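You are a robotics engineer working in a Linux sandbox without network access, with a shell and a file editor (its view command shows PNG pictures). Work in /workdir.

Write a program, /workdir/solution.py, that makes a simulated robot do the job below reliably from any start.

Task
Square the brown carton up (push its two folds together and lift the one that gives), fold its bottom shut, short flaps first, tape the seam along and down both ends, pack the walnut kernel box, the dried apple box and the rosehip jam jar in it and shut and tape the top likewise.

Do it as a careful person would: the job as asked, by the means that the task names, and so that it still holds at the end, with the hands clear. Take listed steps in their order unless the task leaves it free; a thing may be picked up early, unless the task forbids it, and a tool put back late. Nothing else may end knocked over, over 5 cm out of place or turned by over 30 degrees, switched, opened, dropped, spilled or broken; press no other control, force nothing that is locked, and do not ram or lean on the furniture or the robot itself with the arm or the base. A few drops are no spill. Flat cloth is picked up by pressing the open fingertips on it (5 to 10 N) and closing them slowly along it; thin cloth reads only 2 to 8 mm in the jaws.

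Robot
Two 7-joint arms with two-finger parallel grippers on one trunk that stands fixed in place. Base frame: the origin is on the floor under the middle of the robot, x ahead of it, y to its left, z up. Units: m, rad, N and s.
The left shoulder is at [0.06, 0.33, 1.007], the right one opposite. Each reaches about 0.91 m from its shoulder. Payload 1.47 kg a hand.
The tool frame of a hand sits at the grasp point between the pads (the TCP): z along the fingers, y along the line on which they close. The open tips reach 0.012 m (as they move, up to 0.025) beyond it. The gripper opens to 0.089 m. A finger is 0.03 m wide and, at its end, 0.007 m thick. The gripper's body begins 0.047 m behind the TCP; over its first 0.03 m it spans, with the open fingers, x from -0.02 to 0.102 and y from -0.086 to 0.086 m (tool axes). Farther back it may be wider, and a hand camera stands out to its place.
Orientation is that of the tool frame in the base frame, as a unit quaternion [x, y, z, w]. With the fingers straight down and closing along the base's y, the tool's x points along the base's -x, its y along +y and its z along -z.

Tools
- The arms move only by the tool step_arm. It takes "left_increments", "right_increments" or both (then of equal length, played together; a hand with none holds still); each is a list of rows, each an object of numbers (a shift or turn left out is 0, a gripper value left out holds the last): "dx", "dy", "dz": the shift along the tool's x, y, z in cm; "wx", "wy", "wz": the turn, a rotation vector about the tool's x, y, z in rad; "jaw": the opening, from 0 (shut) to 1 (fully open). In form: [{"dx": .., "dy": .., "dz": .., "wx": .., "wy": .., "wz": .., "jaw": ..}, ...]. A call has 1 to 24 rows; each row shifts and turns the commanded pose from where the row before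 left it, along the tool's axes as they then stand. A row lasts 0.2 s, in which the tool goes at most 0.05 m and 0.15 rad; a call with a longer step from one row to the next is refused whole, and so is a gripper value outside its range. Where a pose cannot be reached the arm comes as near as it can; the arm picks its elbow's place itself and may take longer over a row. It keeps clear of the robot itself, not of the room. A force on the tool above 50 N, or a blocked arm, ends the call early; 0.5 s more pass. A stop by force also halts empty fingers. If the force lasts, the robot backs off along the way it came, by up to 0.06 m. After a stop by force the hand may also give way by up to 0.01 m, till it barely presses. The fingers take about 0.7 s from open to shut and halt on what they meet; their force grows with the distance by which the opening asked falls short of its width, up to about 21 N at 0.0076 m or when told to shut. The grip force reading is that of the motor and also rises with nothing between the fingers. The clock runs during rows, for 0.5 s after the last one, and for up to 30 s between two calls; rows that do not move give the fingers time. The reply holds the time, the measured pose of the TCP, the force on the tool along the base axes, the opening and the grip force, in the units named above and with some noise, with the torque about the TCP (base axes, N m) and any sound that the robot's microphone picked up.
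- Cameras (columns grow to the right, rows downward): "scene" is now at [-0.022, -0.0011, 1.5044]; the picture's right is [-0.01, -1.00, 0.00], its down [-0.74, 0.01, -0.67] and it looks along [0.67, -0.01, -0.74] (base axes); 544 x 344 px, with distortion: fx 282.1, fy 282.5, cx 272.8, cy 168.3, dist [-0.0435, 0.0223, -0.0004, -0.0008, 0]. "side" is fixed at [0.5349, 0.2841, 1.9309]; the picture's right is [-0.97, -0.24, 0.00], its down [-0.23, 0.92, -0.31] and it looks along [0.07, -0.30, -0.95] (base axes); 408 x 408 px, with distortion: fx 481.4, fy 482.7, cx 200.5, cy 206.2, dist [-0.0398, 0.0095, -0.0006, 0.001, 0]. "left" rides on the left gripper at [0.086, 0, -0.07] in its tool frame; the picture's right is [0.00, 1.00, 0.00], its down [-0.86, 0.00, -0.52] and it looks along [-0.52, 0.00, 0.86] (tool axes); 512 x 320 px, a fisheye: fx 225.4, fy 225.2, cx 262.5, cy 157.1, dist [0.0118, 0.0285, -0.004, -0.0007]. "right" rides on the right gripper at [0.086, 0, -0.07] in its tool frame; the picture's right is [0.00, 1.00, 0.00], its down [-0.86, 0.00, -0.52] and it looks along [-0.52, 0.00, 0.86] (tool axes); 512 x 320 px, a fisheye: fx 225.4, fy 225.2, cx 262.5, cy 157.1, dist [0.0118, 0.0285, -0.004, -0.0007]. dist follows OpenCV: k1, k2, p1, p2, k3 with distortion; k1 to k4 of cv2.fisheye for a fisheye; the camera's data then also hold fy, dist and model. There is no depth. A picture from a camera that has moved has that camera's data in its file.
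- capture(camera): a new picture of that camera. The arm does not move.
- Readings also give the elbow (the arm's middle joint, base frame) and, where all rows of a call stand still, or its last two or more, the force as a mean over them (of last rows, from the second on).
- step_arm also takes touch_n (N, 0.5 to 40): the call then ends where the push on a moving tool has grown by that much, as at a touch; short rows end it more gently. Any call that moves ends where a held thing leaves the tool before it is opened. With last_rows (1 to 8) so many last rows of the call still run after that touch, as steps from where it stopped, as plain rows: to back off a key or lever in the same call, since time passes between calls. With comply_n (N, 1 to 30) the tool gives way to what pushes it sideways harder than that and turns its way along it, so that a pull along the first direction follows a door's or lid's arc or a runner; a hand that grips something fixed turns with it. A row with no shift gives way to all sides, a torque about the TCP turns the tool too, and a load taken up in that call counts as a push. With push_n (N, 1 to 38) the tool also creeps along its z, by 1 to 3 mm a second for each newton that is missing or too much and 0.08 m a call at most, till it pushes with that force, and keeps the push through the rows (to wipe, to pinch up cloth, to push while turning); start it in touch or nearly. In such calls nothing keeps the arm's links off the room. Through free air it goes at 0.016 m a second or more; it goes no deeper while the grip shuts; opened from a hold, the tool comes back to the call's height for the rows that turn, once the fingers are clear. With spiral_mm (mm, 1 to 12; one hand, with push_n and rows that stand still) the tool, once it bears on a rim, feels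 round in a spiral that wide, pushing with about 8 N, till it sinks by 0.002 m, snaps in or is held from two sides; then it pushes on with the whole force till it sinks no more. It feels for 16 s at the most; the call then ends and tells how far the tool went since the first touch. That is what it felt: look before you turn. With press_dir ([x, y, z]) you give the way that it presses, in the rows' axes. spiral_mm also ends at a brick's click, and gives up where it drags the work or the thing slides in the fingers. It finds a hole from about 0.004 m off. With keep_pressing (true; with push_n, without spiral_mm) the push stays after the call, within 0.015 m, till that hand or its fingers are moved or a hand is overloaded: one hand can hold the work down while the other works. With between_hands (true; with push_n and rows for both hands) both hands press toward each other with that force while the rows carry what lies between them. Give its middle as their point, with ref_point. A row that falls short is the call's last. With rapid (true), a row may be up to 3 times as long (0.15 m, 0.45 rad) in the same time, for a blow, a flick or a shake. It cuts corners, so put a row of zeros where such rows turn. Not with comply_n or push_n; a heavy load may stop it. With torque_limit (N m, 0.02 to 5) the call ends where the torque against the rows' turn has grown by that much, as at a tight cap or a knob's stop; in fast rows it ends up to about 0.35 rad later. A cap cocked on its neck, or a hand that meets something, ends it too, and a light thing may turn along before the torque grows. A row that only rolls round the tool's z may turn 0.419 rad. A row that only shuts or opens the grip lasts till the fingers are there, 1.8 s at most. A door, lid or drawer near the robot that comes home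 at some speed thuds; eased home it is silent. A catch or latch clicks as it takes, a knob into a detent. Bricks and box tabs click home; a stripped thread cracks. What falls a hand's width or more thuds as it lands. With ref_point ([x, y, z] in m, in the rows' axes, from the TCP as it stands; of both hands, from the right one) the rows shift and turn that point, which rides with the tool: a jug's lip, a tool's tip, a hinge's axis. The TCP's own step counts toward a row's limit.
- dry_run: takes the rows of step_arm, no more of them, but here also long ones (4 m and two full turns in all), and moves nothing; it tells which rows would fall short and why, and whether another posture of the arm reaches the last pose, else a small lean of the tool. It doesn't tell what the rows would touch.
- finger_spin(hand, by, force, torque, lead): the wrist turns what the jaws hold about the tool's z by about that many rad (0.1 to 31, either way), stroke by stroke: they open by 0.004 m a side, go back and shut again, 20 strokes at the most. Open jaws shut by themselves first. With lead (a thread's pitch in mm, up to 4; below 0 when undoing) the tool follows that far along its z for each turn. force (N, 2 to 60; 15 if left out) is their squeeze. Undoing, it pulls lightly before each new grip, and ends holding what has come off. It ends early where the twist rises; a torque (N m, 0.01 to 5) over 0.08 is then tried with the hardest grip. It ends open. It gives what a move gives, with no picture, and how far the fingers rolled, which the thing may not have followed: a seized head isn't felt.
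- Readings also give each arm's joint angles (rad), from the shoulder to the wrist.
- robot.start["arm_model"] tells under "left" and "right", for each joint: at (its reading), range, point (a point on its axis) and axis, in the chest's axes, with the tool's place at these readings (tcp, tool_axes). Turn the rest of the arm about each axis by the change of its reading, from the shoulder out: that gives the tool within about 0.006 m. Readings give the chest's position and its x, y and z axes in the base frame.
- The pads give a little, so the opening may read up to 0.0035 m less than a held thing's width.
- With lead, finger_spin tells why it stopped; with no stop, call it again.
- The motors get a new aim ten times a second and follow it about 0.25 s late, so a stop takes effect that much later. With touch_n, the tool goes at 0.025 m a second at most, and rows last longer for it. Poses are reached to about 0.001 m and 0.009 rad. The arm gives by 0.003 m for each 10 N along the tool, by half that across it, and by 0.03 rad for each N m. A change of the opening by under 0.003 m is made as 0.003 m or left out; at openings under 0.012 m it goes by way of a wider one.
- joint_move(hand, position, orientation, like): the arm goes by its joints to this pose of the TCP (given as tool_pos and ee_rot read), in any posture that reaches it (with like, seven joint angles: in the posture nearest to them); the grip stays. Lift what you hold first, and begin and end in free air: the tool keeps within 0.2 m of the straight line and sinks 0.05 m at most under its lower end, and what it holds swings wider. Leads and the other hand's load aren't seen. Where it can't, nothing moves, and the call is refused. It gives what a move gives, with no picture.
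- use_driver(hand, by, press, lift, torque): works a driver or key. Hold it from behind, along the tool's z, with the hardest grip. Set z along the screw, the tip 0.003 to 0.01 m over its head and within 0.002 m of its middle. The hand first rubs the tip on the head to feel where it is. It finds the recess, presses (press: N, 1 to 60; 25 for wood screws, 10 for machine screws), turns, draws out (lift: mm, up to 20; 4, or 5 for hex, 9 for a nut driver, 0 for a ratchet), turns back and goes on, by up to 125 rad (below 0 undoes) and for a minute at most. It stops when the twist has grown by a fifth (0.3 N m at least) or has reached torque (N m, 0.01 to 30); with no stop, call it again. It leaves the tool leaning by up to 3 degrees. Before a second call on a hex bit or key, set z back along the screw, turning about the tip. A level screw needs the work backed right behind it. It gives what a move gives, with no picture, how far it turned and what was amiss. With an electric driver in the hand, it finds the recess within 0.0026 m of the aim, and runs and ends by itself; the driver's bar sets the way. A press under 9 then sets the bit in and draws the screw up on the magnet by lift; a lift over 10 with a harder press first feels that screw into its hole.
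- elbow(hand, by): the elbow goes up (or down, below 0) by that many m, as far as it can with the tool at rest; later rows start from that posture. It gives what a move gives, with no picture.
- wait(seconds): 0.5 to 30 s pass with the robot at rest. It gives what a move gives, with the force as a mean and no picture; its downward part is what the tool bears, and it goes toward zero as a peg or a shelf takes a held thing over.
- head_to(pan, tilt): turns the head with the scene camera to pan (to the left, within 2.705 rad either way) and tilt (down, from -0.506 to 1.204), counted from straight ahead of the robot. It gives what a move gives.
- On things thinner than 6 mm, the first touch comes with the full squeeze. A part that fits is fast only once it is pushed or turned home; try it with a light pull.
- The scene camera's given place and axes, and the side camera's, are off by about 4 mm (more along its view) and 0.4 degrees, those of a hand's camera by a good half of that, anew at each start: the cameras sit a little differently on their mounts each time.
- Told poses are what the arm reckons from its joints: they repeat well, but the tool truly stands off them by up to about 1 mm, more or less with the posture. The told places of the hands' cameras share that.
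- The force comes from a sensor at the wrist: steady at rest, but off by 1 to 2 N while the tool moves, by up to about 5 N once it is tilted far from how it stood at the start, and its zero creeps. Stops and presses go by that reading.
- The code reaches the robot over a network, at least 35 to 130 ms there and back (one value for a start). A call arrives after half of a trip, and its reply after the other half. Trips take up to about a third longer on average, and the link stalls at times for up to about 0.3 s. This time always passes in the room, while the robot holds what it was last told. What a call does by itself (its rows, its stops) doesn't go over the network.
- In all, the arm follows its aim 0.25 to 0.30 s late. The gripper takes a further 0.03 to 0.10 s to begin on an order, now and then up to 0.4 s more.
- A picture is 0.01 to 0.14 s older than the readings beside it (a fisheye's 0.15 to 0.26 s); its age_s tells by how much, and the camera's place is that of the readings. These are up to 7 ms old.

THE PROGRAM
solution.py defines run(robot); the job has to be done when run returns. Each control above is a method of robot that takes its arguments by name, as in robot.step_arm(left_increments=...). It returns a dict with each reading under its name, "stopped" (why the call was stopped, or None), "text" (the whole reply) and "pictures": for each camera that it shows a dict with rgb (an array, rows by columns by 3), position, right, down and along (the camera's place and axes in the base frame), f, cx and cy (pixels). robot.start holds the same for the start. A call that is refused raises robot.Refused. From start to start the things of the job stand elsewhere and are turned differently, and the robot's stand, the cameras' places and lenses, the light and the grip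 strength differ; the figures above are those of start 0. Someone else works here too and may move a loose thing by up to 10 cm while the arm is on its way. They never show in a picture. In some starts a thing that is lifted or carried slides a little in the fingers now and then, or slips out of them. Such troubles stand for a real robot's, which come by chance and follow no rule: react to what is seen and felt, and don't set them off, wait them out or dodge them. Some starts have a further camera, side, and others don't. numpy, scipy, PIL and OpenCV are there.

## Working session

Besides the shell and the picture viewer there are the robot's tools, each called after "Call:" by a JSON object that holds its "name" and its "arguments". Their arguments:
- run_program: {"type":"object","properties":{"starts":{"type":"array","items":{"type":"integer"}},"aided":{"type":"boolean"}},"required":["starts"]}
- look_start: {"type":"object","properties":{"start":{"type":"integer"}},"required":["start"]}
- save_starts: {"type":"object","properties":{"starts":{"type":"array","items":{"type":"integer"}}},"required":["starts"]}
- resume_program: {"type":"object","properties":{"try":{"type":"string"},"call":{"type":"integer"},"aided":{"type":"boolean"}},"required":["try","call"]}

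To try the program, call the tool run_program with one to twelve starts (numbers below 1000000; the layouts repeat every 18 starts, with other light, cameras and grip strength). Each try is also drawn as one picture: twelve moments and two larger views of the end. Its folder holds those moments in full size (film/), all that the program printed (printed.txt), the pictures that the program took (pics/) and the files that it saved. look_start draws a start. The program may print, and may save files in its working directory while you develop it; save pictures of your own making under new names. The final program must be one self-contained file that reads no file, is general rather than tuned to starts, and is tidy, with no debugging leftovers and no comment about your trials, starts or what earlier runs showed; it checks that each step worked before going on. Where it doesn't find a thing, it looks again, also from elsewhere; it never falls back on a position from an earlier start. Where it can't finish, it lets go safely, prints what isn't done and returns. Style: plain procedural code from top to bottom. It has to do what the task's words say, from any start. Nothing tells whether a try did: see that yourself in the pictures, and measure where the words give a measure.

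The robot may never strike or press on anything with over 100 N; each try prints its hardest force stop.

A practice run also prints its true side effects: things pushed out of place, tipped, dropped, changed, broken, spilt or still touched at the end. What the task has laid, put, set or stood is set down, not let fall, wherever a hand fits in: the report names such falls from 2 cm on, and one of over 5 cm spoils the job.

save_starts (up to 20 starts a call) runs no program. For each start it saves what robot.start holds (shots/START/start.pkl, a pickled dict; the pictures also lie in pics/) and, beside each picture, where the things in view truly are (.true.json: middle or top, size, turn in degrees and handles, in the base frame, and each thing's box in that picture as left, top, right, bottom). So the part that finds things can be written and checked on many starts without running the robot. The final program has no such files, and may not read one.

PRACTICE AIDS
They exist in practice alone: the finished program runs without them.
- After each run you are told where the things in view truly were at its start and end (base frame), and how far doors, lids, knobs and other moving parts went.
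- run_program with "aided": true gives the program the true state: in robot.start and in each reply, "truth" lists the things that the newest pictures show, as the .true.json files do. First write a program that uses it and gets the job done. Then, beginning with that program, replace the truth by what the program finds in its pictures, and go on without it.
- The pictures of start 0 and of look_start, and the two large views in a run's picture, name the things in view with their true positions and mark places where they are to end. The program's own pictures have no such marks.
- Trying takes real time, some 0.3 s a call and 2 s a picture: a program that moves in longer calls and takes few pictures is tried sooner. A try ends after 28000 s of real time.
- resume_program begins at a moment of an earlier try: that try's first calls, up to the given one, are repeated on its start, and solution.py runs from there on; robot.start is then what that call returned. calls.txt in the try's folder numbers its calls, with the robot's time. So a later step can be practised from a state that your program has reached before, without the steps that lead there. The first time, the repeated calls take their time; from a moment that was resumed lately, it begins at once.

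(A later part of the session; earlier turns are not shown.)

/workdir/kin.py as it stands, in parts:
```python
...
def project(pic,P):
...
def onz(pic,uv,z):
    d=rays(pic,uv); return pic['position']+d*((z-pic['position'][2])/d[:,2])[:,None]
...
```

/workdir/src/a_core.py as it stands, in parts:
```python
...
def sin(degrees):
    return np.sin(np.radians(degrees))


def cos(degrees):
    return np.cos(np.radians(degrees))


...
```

```bash
cd /workdir && cat > tmp/d.py <<'E'
import pickle,glob,cv2,numpy as np,sys
def load(run): 
    return {int(d.split('start')[-1]):pickle.load(open(d+'/data.pkl','rb')) for d in sorted(glob.glob('/workdir/runs/%s_start*'%run)) if glob.glob(d+'/data.pkl')}
def sheet(ims,cols,H=None,out='/workdir/tmp/a.png'):
    if H: ims=[cv2.resize(im,(int(im.shape[1]*H/im.shape[0]),H),interpolation=cv2.INTER_AREA if H<im.shape[0] else cv2.INTER_CUBIC) for im in ims]
    rows=[np.hstack(ims[i:i+cols]) for i in range(0,len(ims),cols)]; W=max(r.shape[1] for r in rows)
    cv2.imwrite(out,np.vstack([np.pad(r,((0,0),(0,W-r.shape[1]),(0,0))) for r in rows])[...,::-1])
E
python3 - <<'E'
import sys; sys.path.insert(0,'/workdir/tmp')
from d import *
D=load('050'); ims=[]
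for n in (0,25,31,34):
    for e in D[n][:4]: ims.append(list(e['pics'].values())[0]['rgb'])
sheet(ims,4,250)
print({k:(v if k!='rgb' else v.shape) for k,v in D[0][1]['pics']['right'].items()})
E
```

```text
{'position': array([ 0.6742, -0.2496,  1.071 ]), 'right': array([ 7.0e-04, -1.0e+00, -1.7e-03]), 'down': array([-0.9611, -0.0012,  0.276 ]), 'along': array([-0.276 ,  0.0016, -0.9611]), 'f': 225.4, 'cx': 262.5, 'cy': 157.1, 'fy': 225.2, 'dist': array([ 0.0118,  0.0285, -0.004 , -0.0007]), 'model': 'fisheye', 'age_s': 0.224, 'rgb': (320, 512, 3)}
```

View /workdir/tmp/a.png

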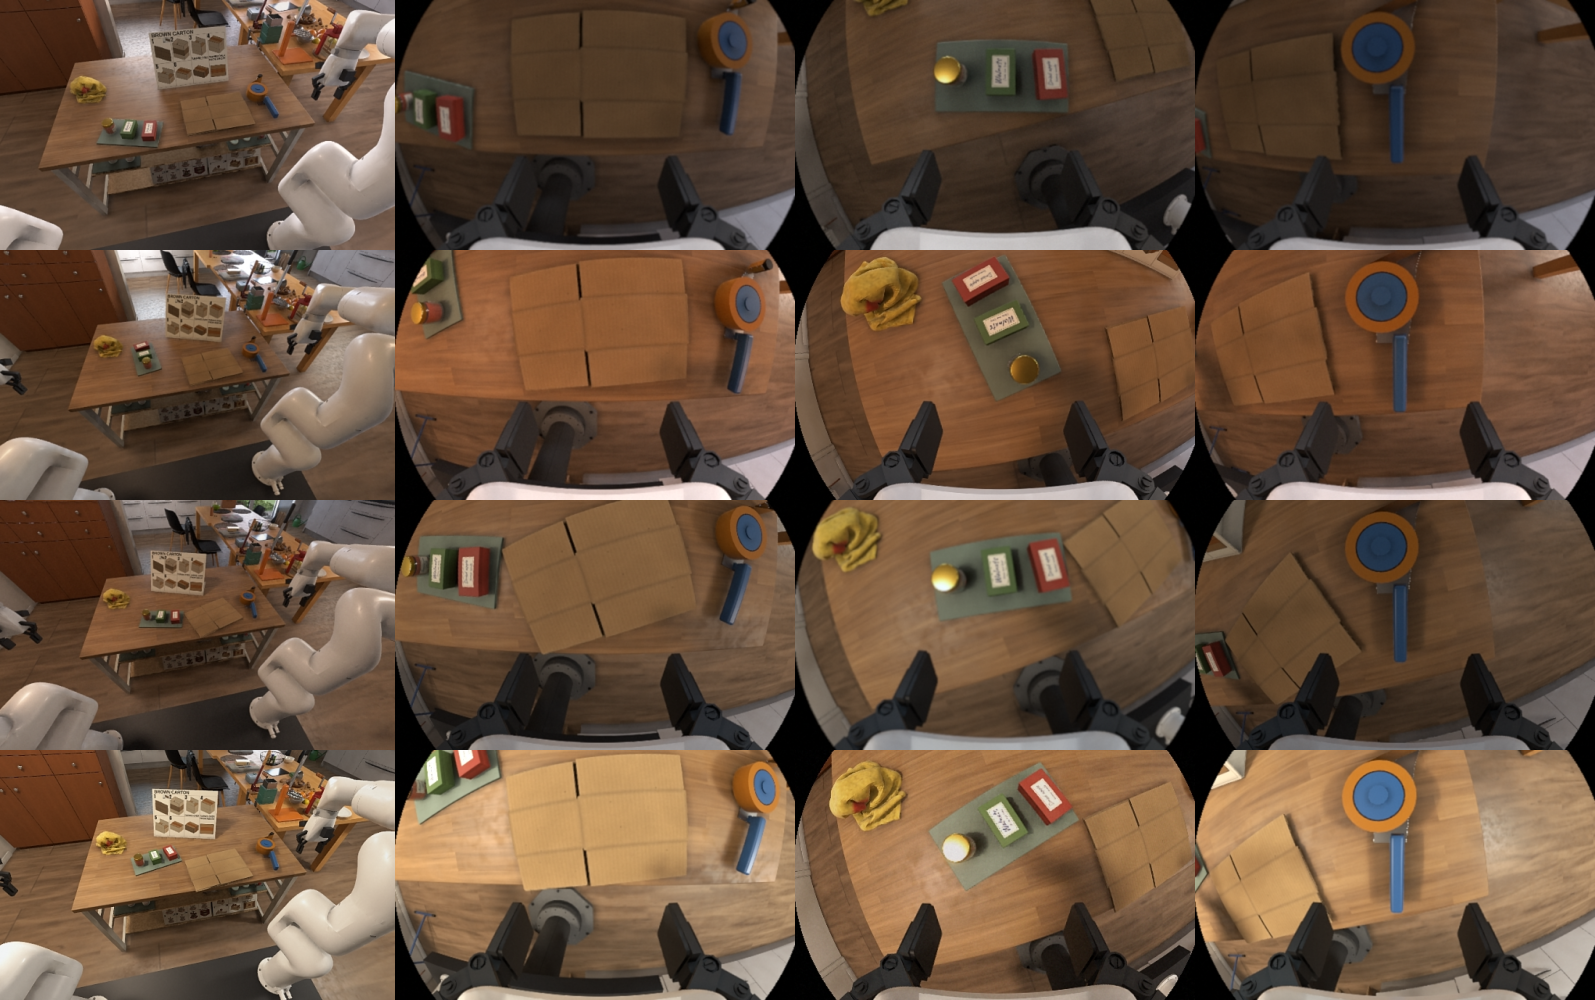

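```bash
cd /workdir && cat > tmp/g2.py <<'E'
import sys; sys.path.insert(0,'/workdir'); sys.path.insert(0,'/workdir/tmp')
from kin import *; from d import *
D=load('050'); ims=[]
def blue(pic):
    L=np.log(cv2.GaussianBlur(pic['rgb'].astype(np.float32),(0,0),0.7)+6); return L[...,2]-L[...,0]
for n,es in D.items():
    if len(es)<5: continue
    g=es[3]['truth']['blue tape gun']; a=np.radians(g['yaw']); u=np.array([np.cos(a),np.sin(a),0]); v=np.array([-u[1],u[0],0]); c=np.array(g['centre'])
    obs=[]
    for e in es[3:5]:
        pic=e['pics']['right']; B=blue(pic); hub=project(pic,c+0.038*u+0.007*v+[0,0,0.025])[0]
        m=(B>-0.2).astype(np.uint8); k,lab=cv2.connectedComponents(m); l=lab[int(max(hub[1],3)),int(hub[0])]
        cs=max(cv2.findContours((lab==l).astype(np.uint8),0,1)[0],key=len)[:,0].astype(float); cs=cs[cs[:,1]>1]
        obs.append((pic,cs)); 
        if n in(0,34): ims.append(np.clip(np.dstack([B*100+128]*3),0,255).astype(np.uint8))
    def res(p): return np.concatenate([np.linalg.norm(onz(pic,cs,p[2])[:,:2]-p[:2],axis=1)-p[3] for pic,cs in obs])
    r=least_squares(res,[*(c+0.038*u)[:2],0.795,0.036],loss='soft_l1',f_scale=0.001); d=np.r_[r.x[:2],0]-c
    print(n,'u %.4f v %.4f z %.4f r %.4f rms %.4f'%(d@u,d@v,r.x[2],r.x[3],np.std(r.fun)), 'in/out',np.round(np.median(B[lab==l]),2),np.round(np.median(B[100:200,20:120]),2))
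ims+=[D[n][4]['pics']['right']['rgb'] for n in (0,34)]
sheet(ims,3,300)
E
python3 tmp/g2.py
```

```text
0 u 0.0363 v 0.0151 z 0.7905 r 0.0371 rms 0.0006 in/out 0.71 -0.68
19 u 0.0343 v 0.0089 z 0.7963 r 0.0356 rms 0.0005 in/out 0.56 -0.76
21 u 0.0369 v 0.0096 z 0.7960 r 0.0357 rms 0.0004 in/out 0.55 -0.76
22 u 0.0378 v 0.0095 z 0.8015 r 0.0354 rms 0.0003 in/out 0.63 -0.72
25 u 0.0362 v 0.0105 z 0.7922 r 0.0360 rms 0.0005 in/out 0.45 -0.91
27 u 0.0364 v 0.0075 z 0.7941 r 0.0364 rms 0.0004 in/out 0.77 -0.59
31 u 0.0350 v 0.0098 z 0.7941 r 0.0361 rms 0.0003 in/out 0.73 -0.72
33 u 0.0336 v 0.0127 z 0.7980 r 0.0351 rms 0.0003 in/out 0.5 -0.8
34 u 0.0386 v 0.0147 z 0.7928 r 0.0369 rms 0.0005 in/out 0.71 -0.67
```

View /workdir/tmp/a.png

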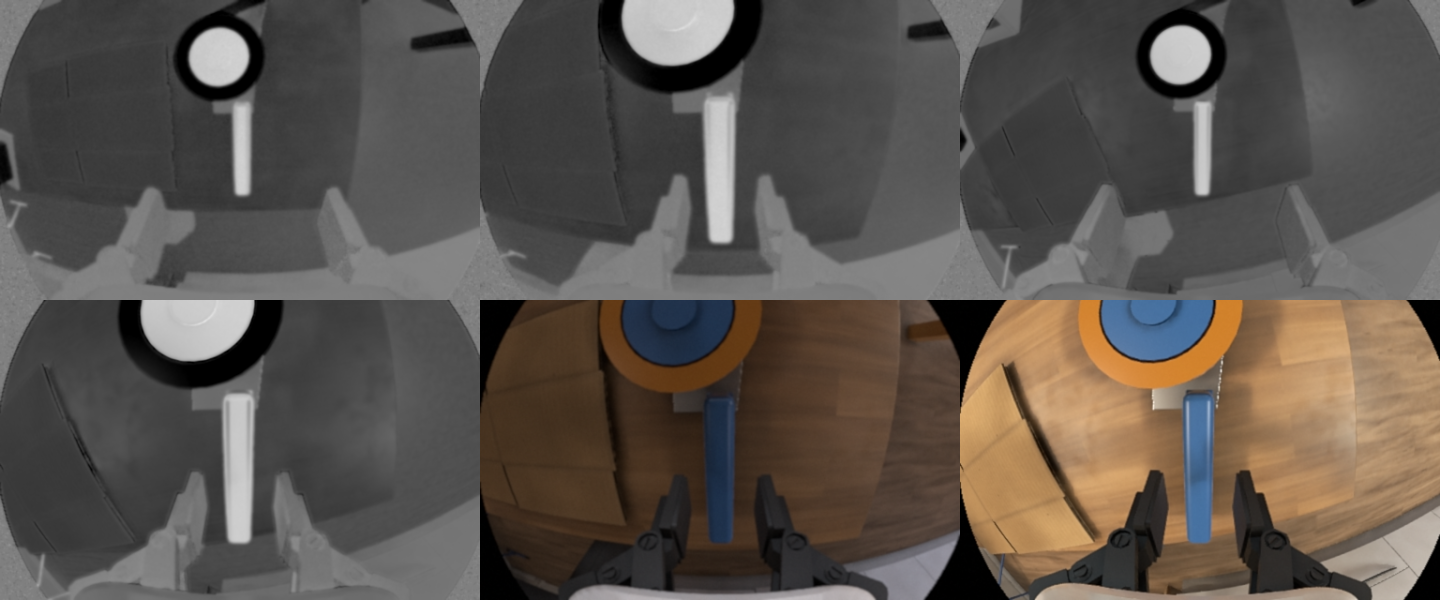

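```bash
cd /workdir; cat src/a_core.py
```

```text
"""Makes up a flat carton, tapes its bottom, packs three goods in it and tapes its top.

A pose is a pair (position, rotation matrix) in the base frame. The carton's axes are
ex (across the seam, away from the robot) and ey (along the seam, to the left).
"""
import cv2
import numpy as np
from scipy.spatial.transform import Rotation

X, Y, Z = np.eye(3)
HANDS = ('left', 'right')
TIP = np.array([0, 0, 0.025])           # end of the shut fingers, in the tool's axes
CAMERA = np.array([0.086, 0, -0.07])     # the hand camera, in the tool's axes
FULL_JAW = 0.0887

TABLE = 0.74
LENGTH, WIDTH, HEIGHT, FLAP = 0.2, 0.143, 0.096, 0.07
WALL_SPAN = 0.14                        # a short wall, from crease to crease
BOTTOM_UP, UPRIGHT = 0.167, 0.098       # height of the upper creases over the table
BOARD = TABLE + 0.009
GOODS = {'walnut kernel box': (0.085, 0.052, 0.040),
         'dried apple box': (0.095, 0.055, 0.036),
         'rosehip jam jar': (0.052, 0.052, 0.064)}
GUN_TILT = 12                           # the fingers lean toward the tape gun's head by this angle
ROLLER = np.array([0.195, 0.034, 0.003])    # the gun's roller from the grasp point: ahead, to the right, down
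ROLLER_RADIUS = 0.012

link = {}       # the robot and what it told last
aim = {}        # the commanded pose of each hand
arms = {}       # the joints of each arm


class GiveUp(Exception):
    """A step of the job cannot be done."""


# ---------------------------------------------------------------- geometry

def vec(*values):
    return np.array(values, float)


def unit(v):
    return np.asarray(v, float) / np.linalg.norm(v)


def sin(degrees):
    return np.sin(np.radians(degrees))


def cos(degrees):
    return np.cos(np.radians(degrees))


def turn(axis, degrees):
    return cv2.Rodrigues(np.asarray(axis, float) * np.radians(degrees))[0]


def turn_vector(rotation):
    return Rotation.from_matrix(rotation).as_rotvec()


def heading_of(v):
    return float(np.degrees(np.arctan2(v[1], v[0])))


def wrap(degrees, period=360):
    return (degrees + period / 2) % period - period / 2


def pointing(heading, down=0):
    return vec(cos(heading) * cos(down), sin(heading) * cos(down), -sin(down))


def axes(heading):
    return pointing(heading), pointing(heading + 90)


def tool(fingers, camera):
    """The orientation with the fingers along one direction and the camera toward another."""
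    z = unit(fingers)
    y = unit(np.cross(z, camera))
    return np.column_stack([np.cross(y, z), y, z])


def placed(point, rotation, spot=TIP):
    """The pose that brings a spot of the tool to a point."""
    return point - rotation @ spot, rotation


def tip_on(point, normal, rotation):
    """The pose in which the shut fingertips touch a face at a point."""
    half = 0.015 * abs(normal @ rotation[:, 0]) + 0.006 * abs(normal @ rotation[:, 1])
    return placed(point + half * normal, rotation)


def shifted(pose, by):
    return pose[0] + by, pose[1]


def backed(pose, by):
    return pose[0] - by * pose[1][:, 2], pose[1]


def tip_reach(width):
    """How far the fingertips reach beyond the grasp point at an opening."""
    return float(np.interp(width, [0, 0.02, 0.04, 0.06, 0.075, FULL_JAW],
                           [0.025, 0.0245, 0.023, 0.02, 0.0165, 0.012]))


def between(a, b, part):
    swing = Rotation.from_rotvec(turn_vector(a[1].T @ b[1]) * part).as_matrix()
    return a[0] + (b[0] - a[0]) * part, a[1] @ swing


def steps_needed(a, b, step, swing):
    return max(1, int(np.ceil(max(np.linalg.norm(b[0] - a[0]) / step,
                                  np.linalg.norm(turn_vector(a[1].T @ b[1])) / swing))))


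# ---------------------------------------------------------------- the arms

def read_arms(start):
    chest = np.array(start['chest position'])
    for hand, model in start['arm_model'].items():
        arms[hand] = dict(at=np.array(model['at']), limits=np.array(model['range']),
                          points=np.array(model['point']) + chest,
                          axes=np.array([unit(a) for a in model['axis']]),
                          tcp=np.array(model['tcp']) + chest,
                          rotation=Rotation.from_matrix(np.array(model['tool_axes']).T).as_matrix())


def forward(hand, joints):
    """The tool's pose and the joints' points and axes at these joint angles."""
    arm = arms[hand]
    rotation, shift = np.eye(3), np.zeros(3)
    points, directions = np.zeros((7, 3)), np.zeros((7, 3))
    for i in range(7):
        points[i], directions[i] = rotation @ arm['points'][i] + shift, rotation @ arm['axes'][i]
        swing = cv2.Rodrigues(directions[i] * (joints[i] - arm['at'][i]))[0]
        rotation, shift = swing @ rotation, swing @ (shift - points[i]) + points[i]
    return (rotation @ arm['tcp'] + shift, rotation @ arm['rotation']), points, directions


def elbow_axes(hand, points):
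    """Up and outward, seen across the line from the shoulder to the wrist."""
    line = unit(points[5] - points[1])
    up = unit(Z - line * line[2])
    return up, np.cross(up, line) * (1 if hand == 'left' else -1)


def solve(hand, target, joints, rounds=15, elbow=None):
    """The joint angles nearest to the given ones that reach a pose, and by how much they miss it.

    With elbow, the elbow also leans outward by that many degrees.
    """
    for _ in range(rounds):
        (position, rotation), points, directions = forward(hand, joints)
        error = np.r_[target[0] - position, 0.3 * turn_vector(target[1] @ rotation.T)]
        jacobian = np.vstack([np.cross(directions, position - points).T, 0.3 * directions.T])
        if elbow is not None:
            up, outward = elbow_axes(hand, points)
            across = outward * cos(elbow) - up * sin(elbow)
            error = np.r_[error, (points[1] - points[3]) @ across]
            jacobian = np.vstack([jacobian, np.r_[np.cross(directions[:3], points[3] - points[:3]) @ across, np.zeros(4)]])
        miss = np.linalg.norm(error)
        if miss < 2e-4:
            break
        change = jacobian.T @ np.linalg.solve(jacobian @ jacobian.T + (1e-5 + 0.02 * miss) * np.eye(len(error)), error)
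        joints = joints + change * min(1, 0.4 / np.abs(change).max())
    return joints, miss


def postures(hand, pose):
    """Joint angles for a pose, with the elbow more or less outward and the wrist bent either way."""
    reach = backed(pose, 0.29)[0] - arms[hand]['points'][1]
    inward = np.radians(heading_of(reach)) * (-1 if hand == 'left' else 1)
    for elbow in (10, 25, 42, 60):
        joints, miss = solve(hand, pose, vec(inward - 0.6, 0.6, 0.8, 1.7, -0.5, 1, 0), 60, elbow)
        flipped, flipped_miss = solve(hand, pose, joints * vec(1, 1, 1, 1, 1, -1, 1) + np.pi * vec(0, 0, 0, 0, 1, 0, 1), 60, elbow)
        for found, error in ((joints, miss), (flipped, flipped_miss)):
            if error < 1e-3:
                yield wrap(found, 2 * np.pi)


def ease(hand, joints, path):
    """How far, at the worst, the arm stays from its limits, its dead points and the table along a path."""
    low, high = arms[hand]['limits'].T
    worst = []
    for last, target in zip(path[:1] + path, path):
        count = steps_needed(last, target, 0.04, 0.2)
        for i in range(count):
            joints, miss = solve(hand, between(last, target, (i + 1) / count), joints)
            if miss > 1e-3:
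                return -1
            points = forward(hand, joints)[1]
            up, outward = elbow_axes(hand, points)
            lean = np.arctan2((points[3] - points[1]) @ outward, (points[3] - points[1]) @ up)
            worst.append(min((joints - low).min(), (high - joints).min(), joints[3] - 0.5, lean + 0.35, 1.75 - lean,
                             0.15 + abs(joints[1]), 0.15 + abs(joints[5]),
                             10 * max(0.45 - points[5, 0], points[5, 2] - TABLE - 0.125)))
    return min(worst) + 0.1 * np.mean(worst)


# ---------------------------------------------------------------- moving

def call(name, **arguments):
    reply = getattr(link['robot'], name)(**arguments)
    if name != 'capture':
        link['reply'] = reply
    return reply


def reading(hand, name):
    return link['reply'][hand + '_' + name]


def pose_of(hand):
    return np.array(reading(hand, 'tool_pos')), Rotation.from_quat(reading(hand, 'ee_rot')).as_matrix()


def force_on(hand):
    return np.array(reading(hand, 'wrist_force'))


def tip_of(hand):
    position, rotation = pose_of(hand)
    return position + rotation @ TIP


def move(left=None, right=None, step=0.04, swing=0.13, rest=0, left_jaw=None, right_jaw=None, touch=None):
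    """Takes each hand through its poses, in step with the other. True if a touch ended it."""
    paths = {hand: path if isinstance(path, list) else [path]
             for hand, path in zip(HANDS, (left, right)) if path is not None}
    jaws = dict(left=left_jaw, right=right_jaw)
    poses, last = {hand: [] for hand in paths}, dict(aim)
    for i in range(max(len(path) for path in paths.values())):
        targets = {hand: path[min(i, len(path) - 1)] for hand, path in paths.items()}
        count = max(steps_needed(last[hand], targets[hand], step, swing) for hand in paths)
        for hand in paths:
            poses[hand] += [between(last[hand], targets[hand], (j + 1) / count) for j in range(count)]
        last = targets
    for hand in paths:
        poses[hand] += [last[hand]] * rest
    for first in range(0, len(poses[hand]), 24):
        arguments = {} if touch is None else {'touch_n': touch}
        for hand in paths:
            rows = arguments[hand + '_increments'] = []
            for target in poses[hand][first:first + 24]:
                position, rotation = aim[hand]
                values = np.r_[100 * rotation.T @ (target[0] - position), turn_vector(rotation.T @ target[1])]
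                rows.append(dict(zip(('dx', 'dy', 'dz', 'wx', 'wy', 'wz'), np.round(values, 6).tolist())))
                if jaws[hand] is not None:
                    rows[-1]['jaw'] = min(1.0, float(jaws[hand]) / FULL_JAW)
                aim[hand] = target
        reply = call('step_arm', **arguments)
        if reply['stopped']:
            aim.update({hand: pose_of(hand) for hand in HANDS})
            if touch is not None and 'as was asked' in reply['stopped']:
                return True
            raise GiveUp('the arms were stopped: ' + reply['stopped'])
        for hand in paths:
            if hand + ' hand out of reach' in reply['text']:
                wanted, aim[hand] = aim[hand], pose_of(hand)
                if np.linalg.norm(wanted[0] - aim[hand][0]) > 0.015:
                    raise GiveUp('the %s hand cannot reach its place' % hand)
    return False


def go(hand, path, jaw=None, **options):
    return move(**{hand: path, hand + '_jaw': jaw}, **options)


def shift(hand, by, **options):
    return go(hand, shifted(aim[hand], by), **options)


def grip(hand, opening):
    """Sets the jaws, waits for them and tells their opening."""
    go(hand, aim[hand], jaw=opening, rest=5)
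    return reading(hand, 'width')


def feel(hand, by, force=2.0):
    """Moves slowly until the hand touches something. True if it did."""
    return shift(hand, by, step=0.003, touch=force)


def steady_force(hand):
    go(hand, aim[hand], rest=3)
    return force_on(hand)


def press(hand, direction, force, zero, depth=0.03):
    """Leans along a direction until the hand pushes with this force. True if it does."""
    gone = 0
    for _ in range(8):
        missing = force + (force_on(hand) - zero) @ direction
        if abs(missing) < 1.5:
            return True
        more = float(np.clip(0.0007 * missing, -0.008, min(0.008, depth - gone)))
        gone += more
        shift(hand, more * direction, step=0.004, rest=3)
    return False


def swing_to(hand, goal):
    """Takes the arm through free air to these joint angles, in a straight line between the joint angles."""
    for _ in range(20):
        joints = np.array(reading(hand, 'joint angles'))
        count = np.ceil(np.abs(goal - joints).max() / 0.6)
        joints += (goal - joints) / max(count, 1)
        pose = forward(hand, joints)[0]
        try:
            reply = call('joint_move', hand=hand, position=pose[0].tolist(), like=joints.tolist(),
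                         orientation=Rotation.from_matrix(pose[1]).as_quat().tolist())
        except link['robot'].Refused:
            note('refused', hand, joints)
            go(hand, pose)
        else:
            aim[hand] = pose_of(hand) if reply['stopped'] else pose
            if reply['stopped']:
                raise GiveUp('the %s arm was stopped: %s' % (hand, reply['stopped']))
        if count <= 1 and np.abs(goal - reading(hand, 'joint angles')).max() < 0.25:
            return
    raise GiveUp('the %s arm did not get into its posture' % hand)


def enter(hand, *paths):
    """Swings the arm to the start of the easiest of these paths, in the best posture for it. Tells which."""
    choices = [(ease(hand, joints, path), i, joints) for i, path in enumerate(paths) for joints in postures(hand, path[0])]
    score, i, joints = max(choices, key=lambda choice: choice[0], default=(-1, 0, None))
    if score < 0.19 or link.get("verbose"): note('enter', hand, i, score, joints)
    if score < 0.05:
        raise GiveUp('the %s hand cannot reach its work' % hand)
    swing_to(hand, joints)
    return i


def rise(hand, height=1.08):
    shift(hand, max(0, height - aim[hand][0][2]) * Z)


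def park(hand):
    """Lifts the hand clear and swings it out of the head camera's view."""
    rise(hand)
    swing_to(hand, vec(-1.3, 0.25, 0.8, 1.7, -0.2, 1.5, -0.4))


def viewpoint(point, heading, height=0.33, lean=15):
    """The pose from which the hand's camera has a clear view of a point from this far."""
    rotation = tool(pointing(heading, 90 - lean), pointing(heading))
    return placed(point - height * pointing(heading, 105 - lean), rotation, CAMERA)
```

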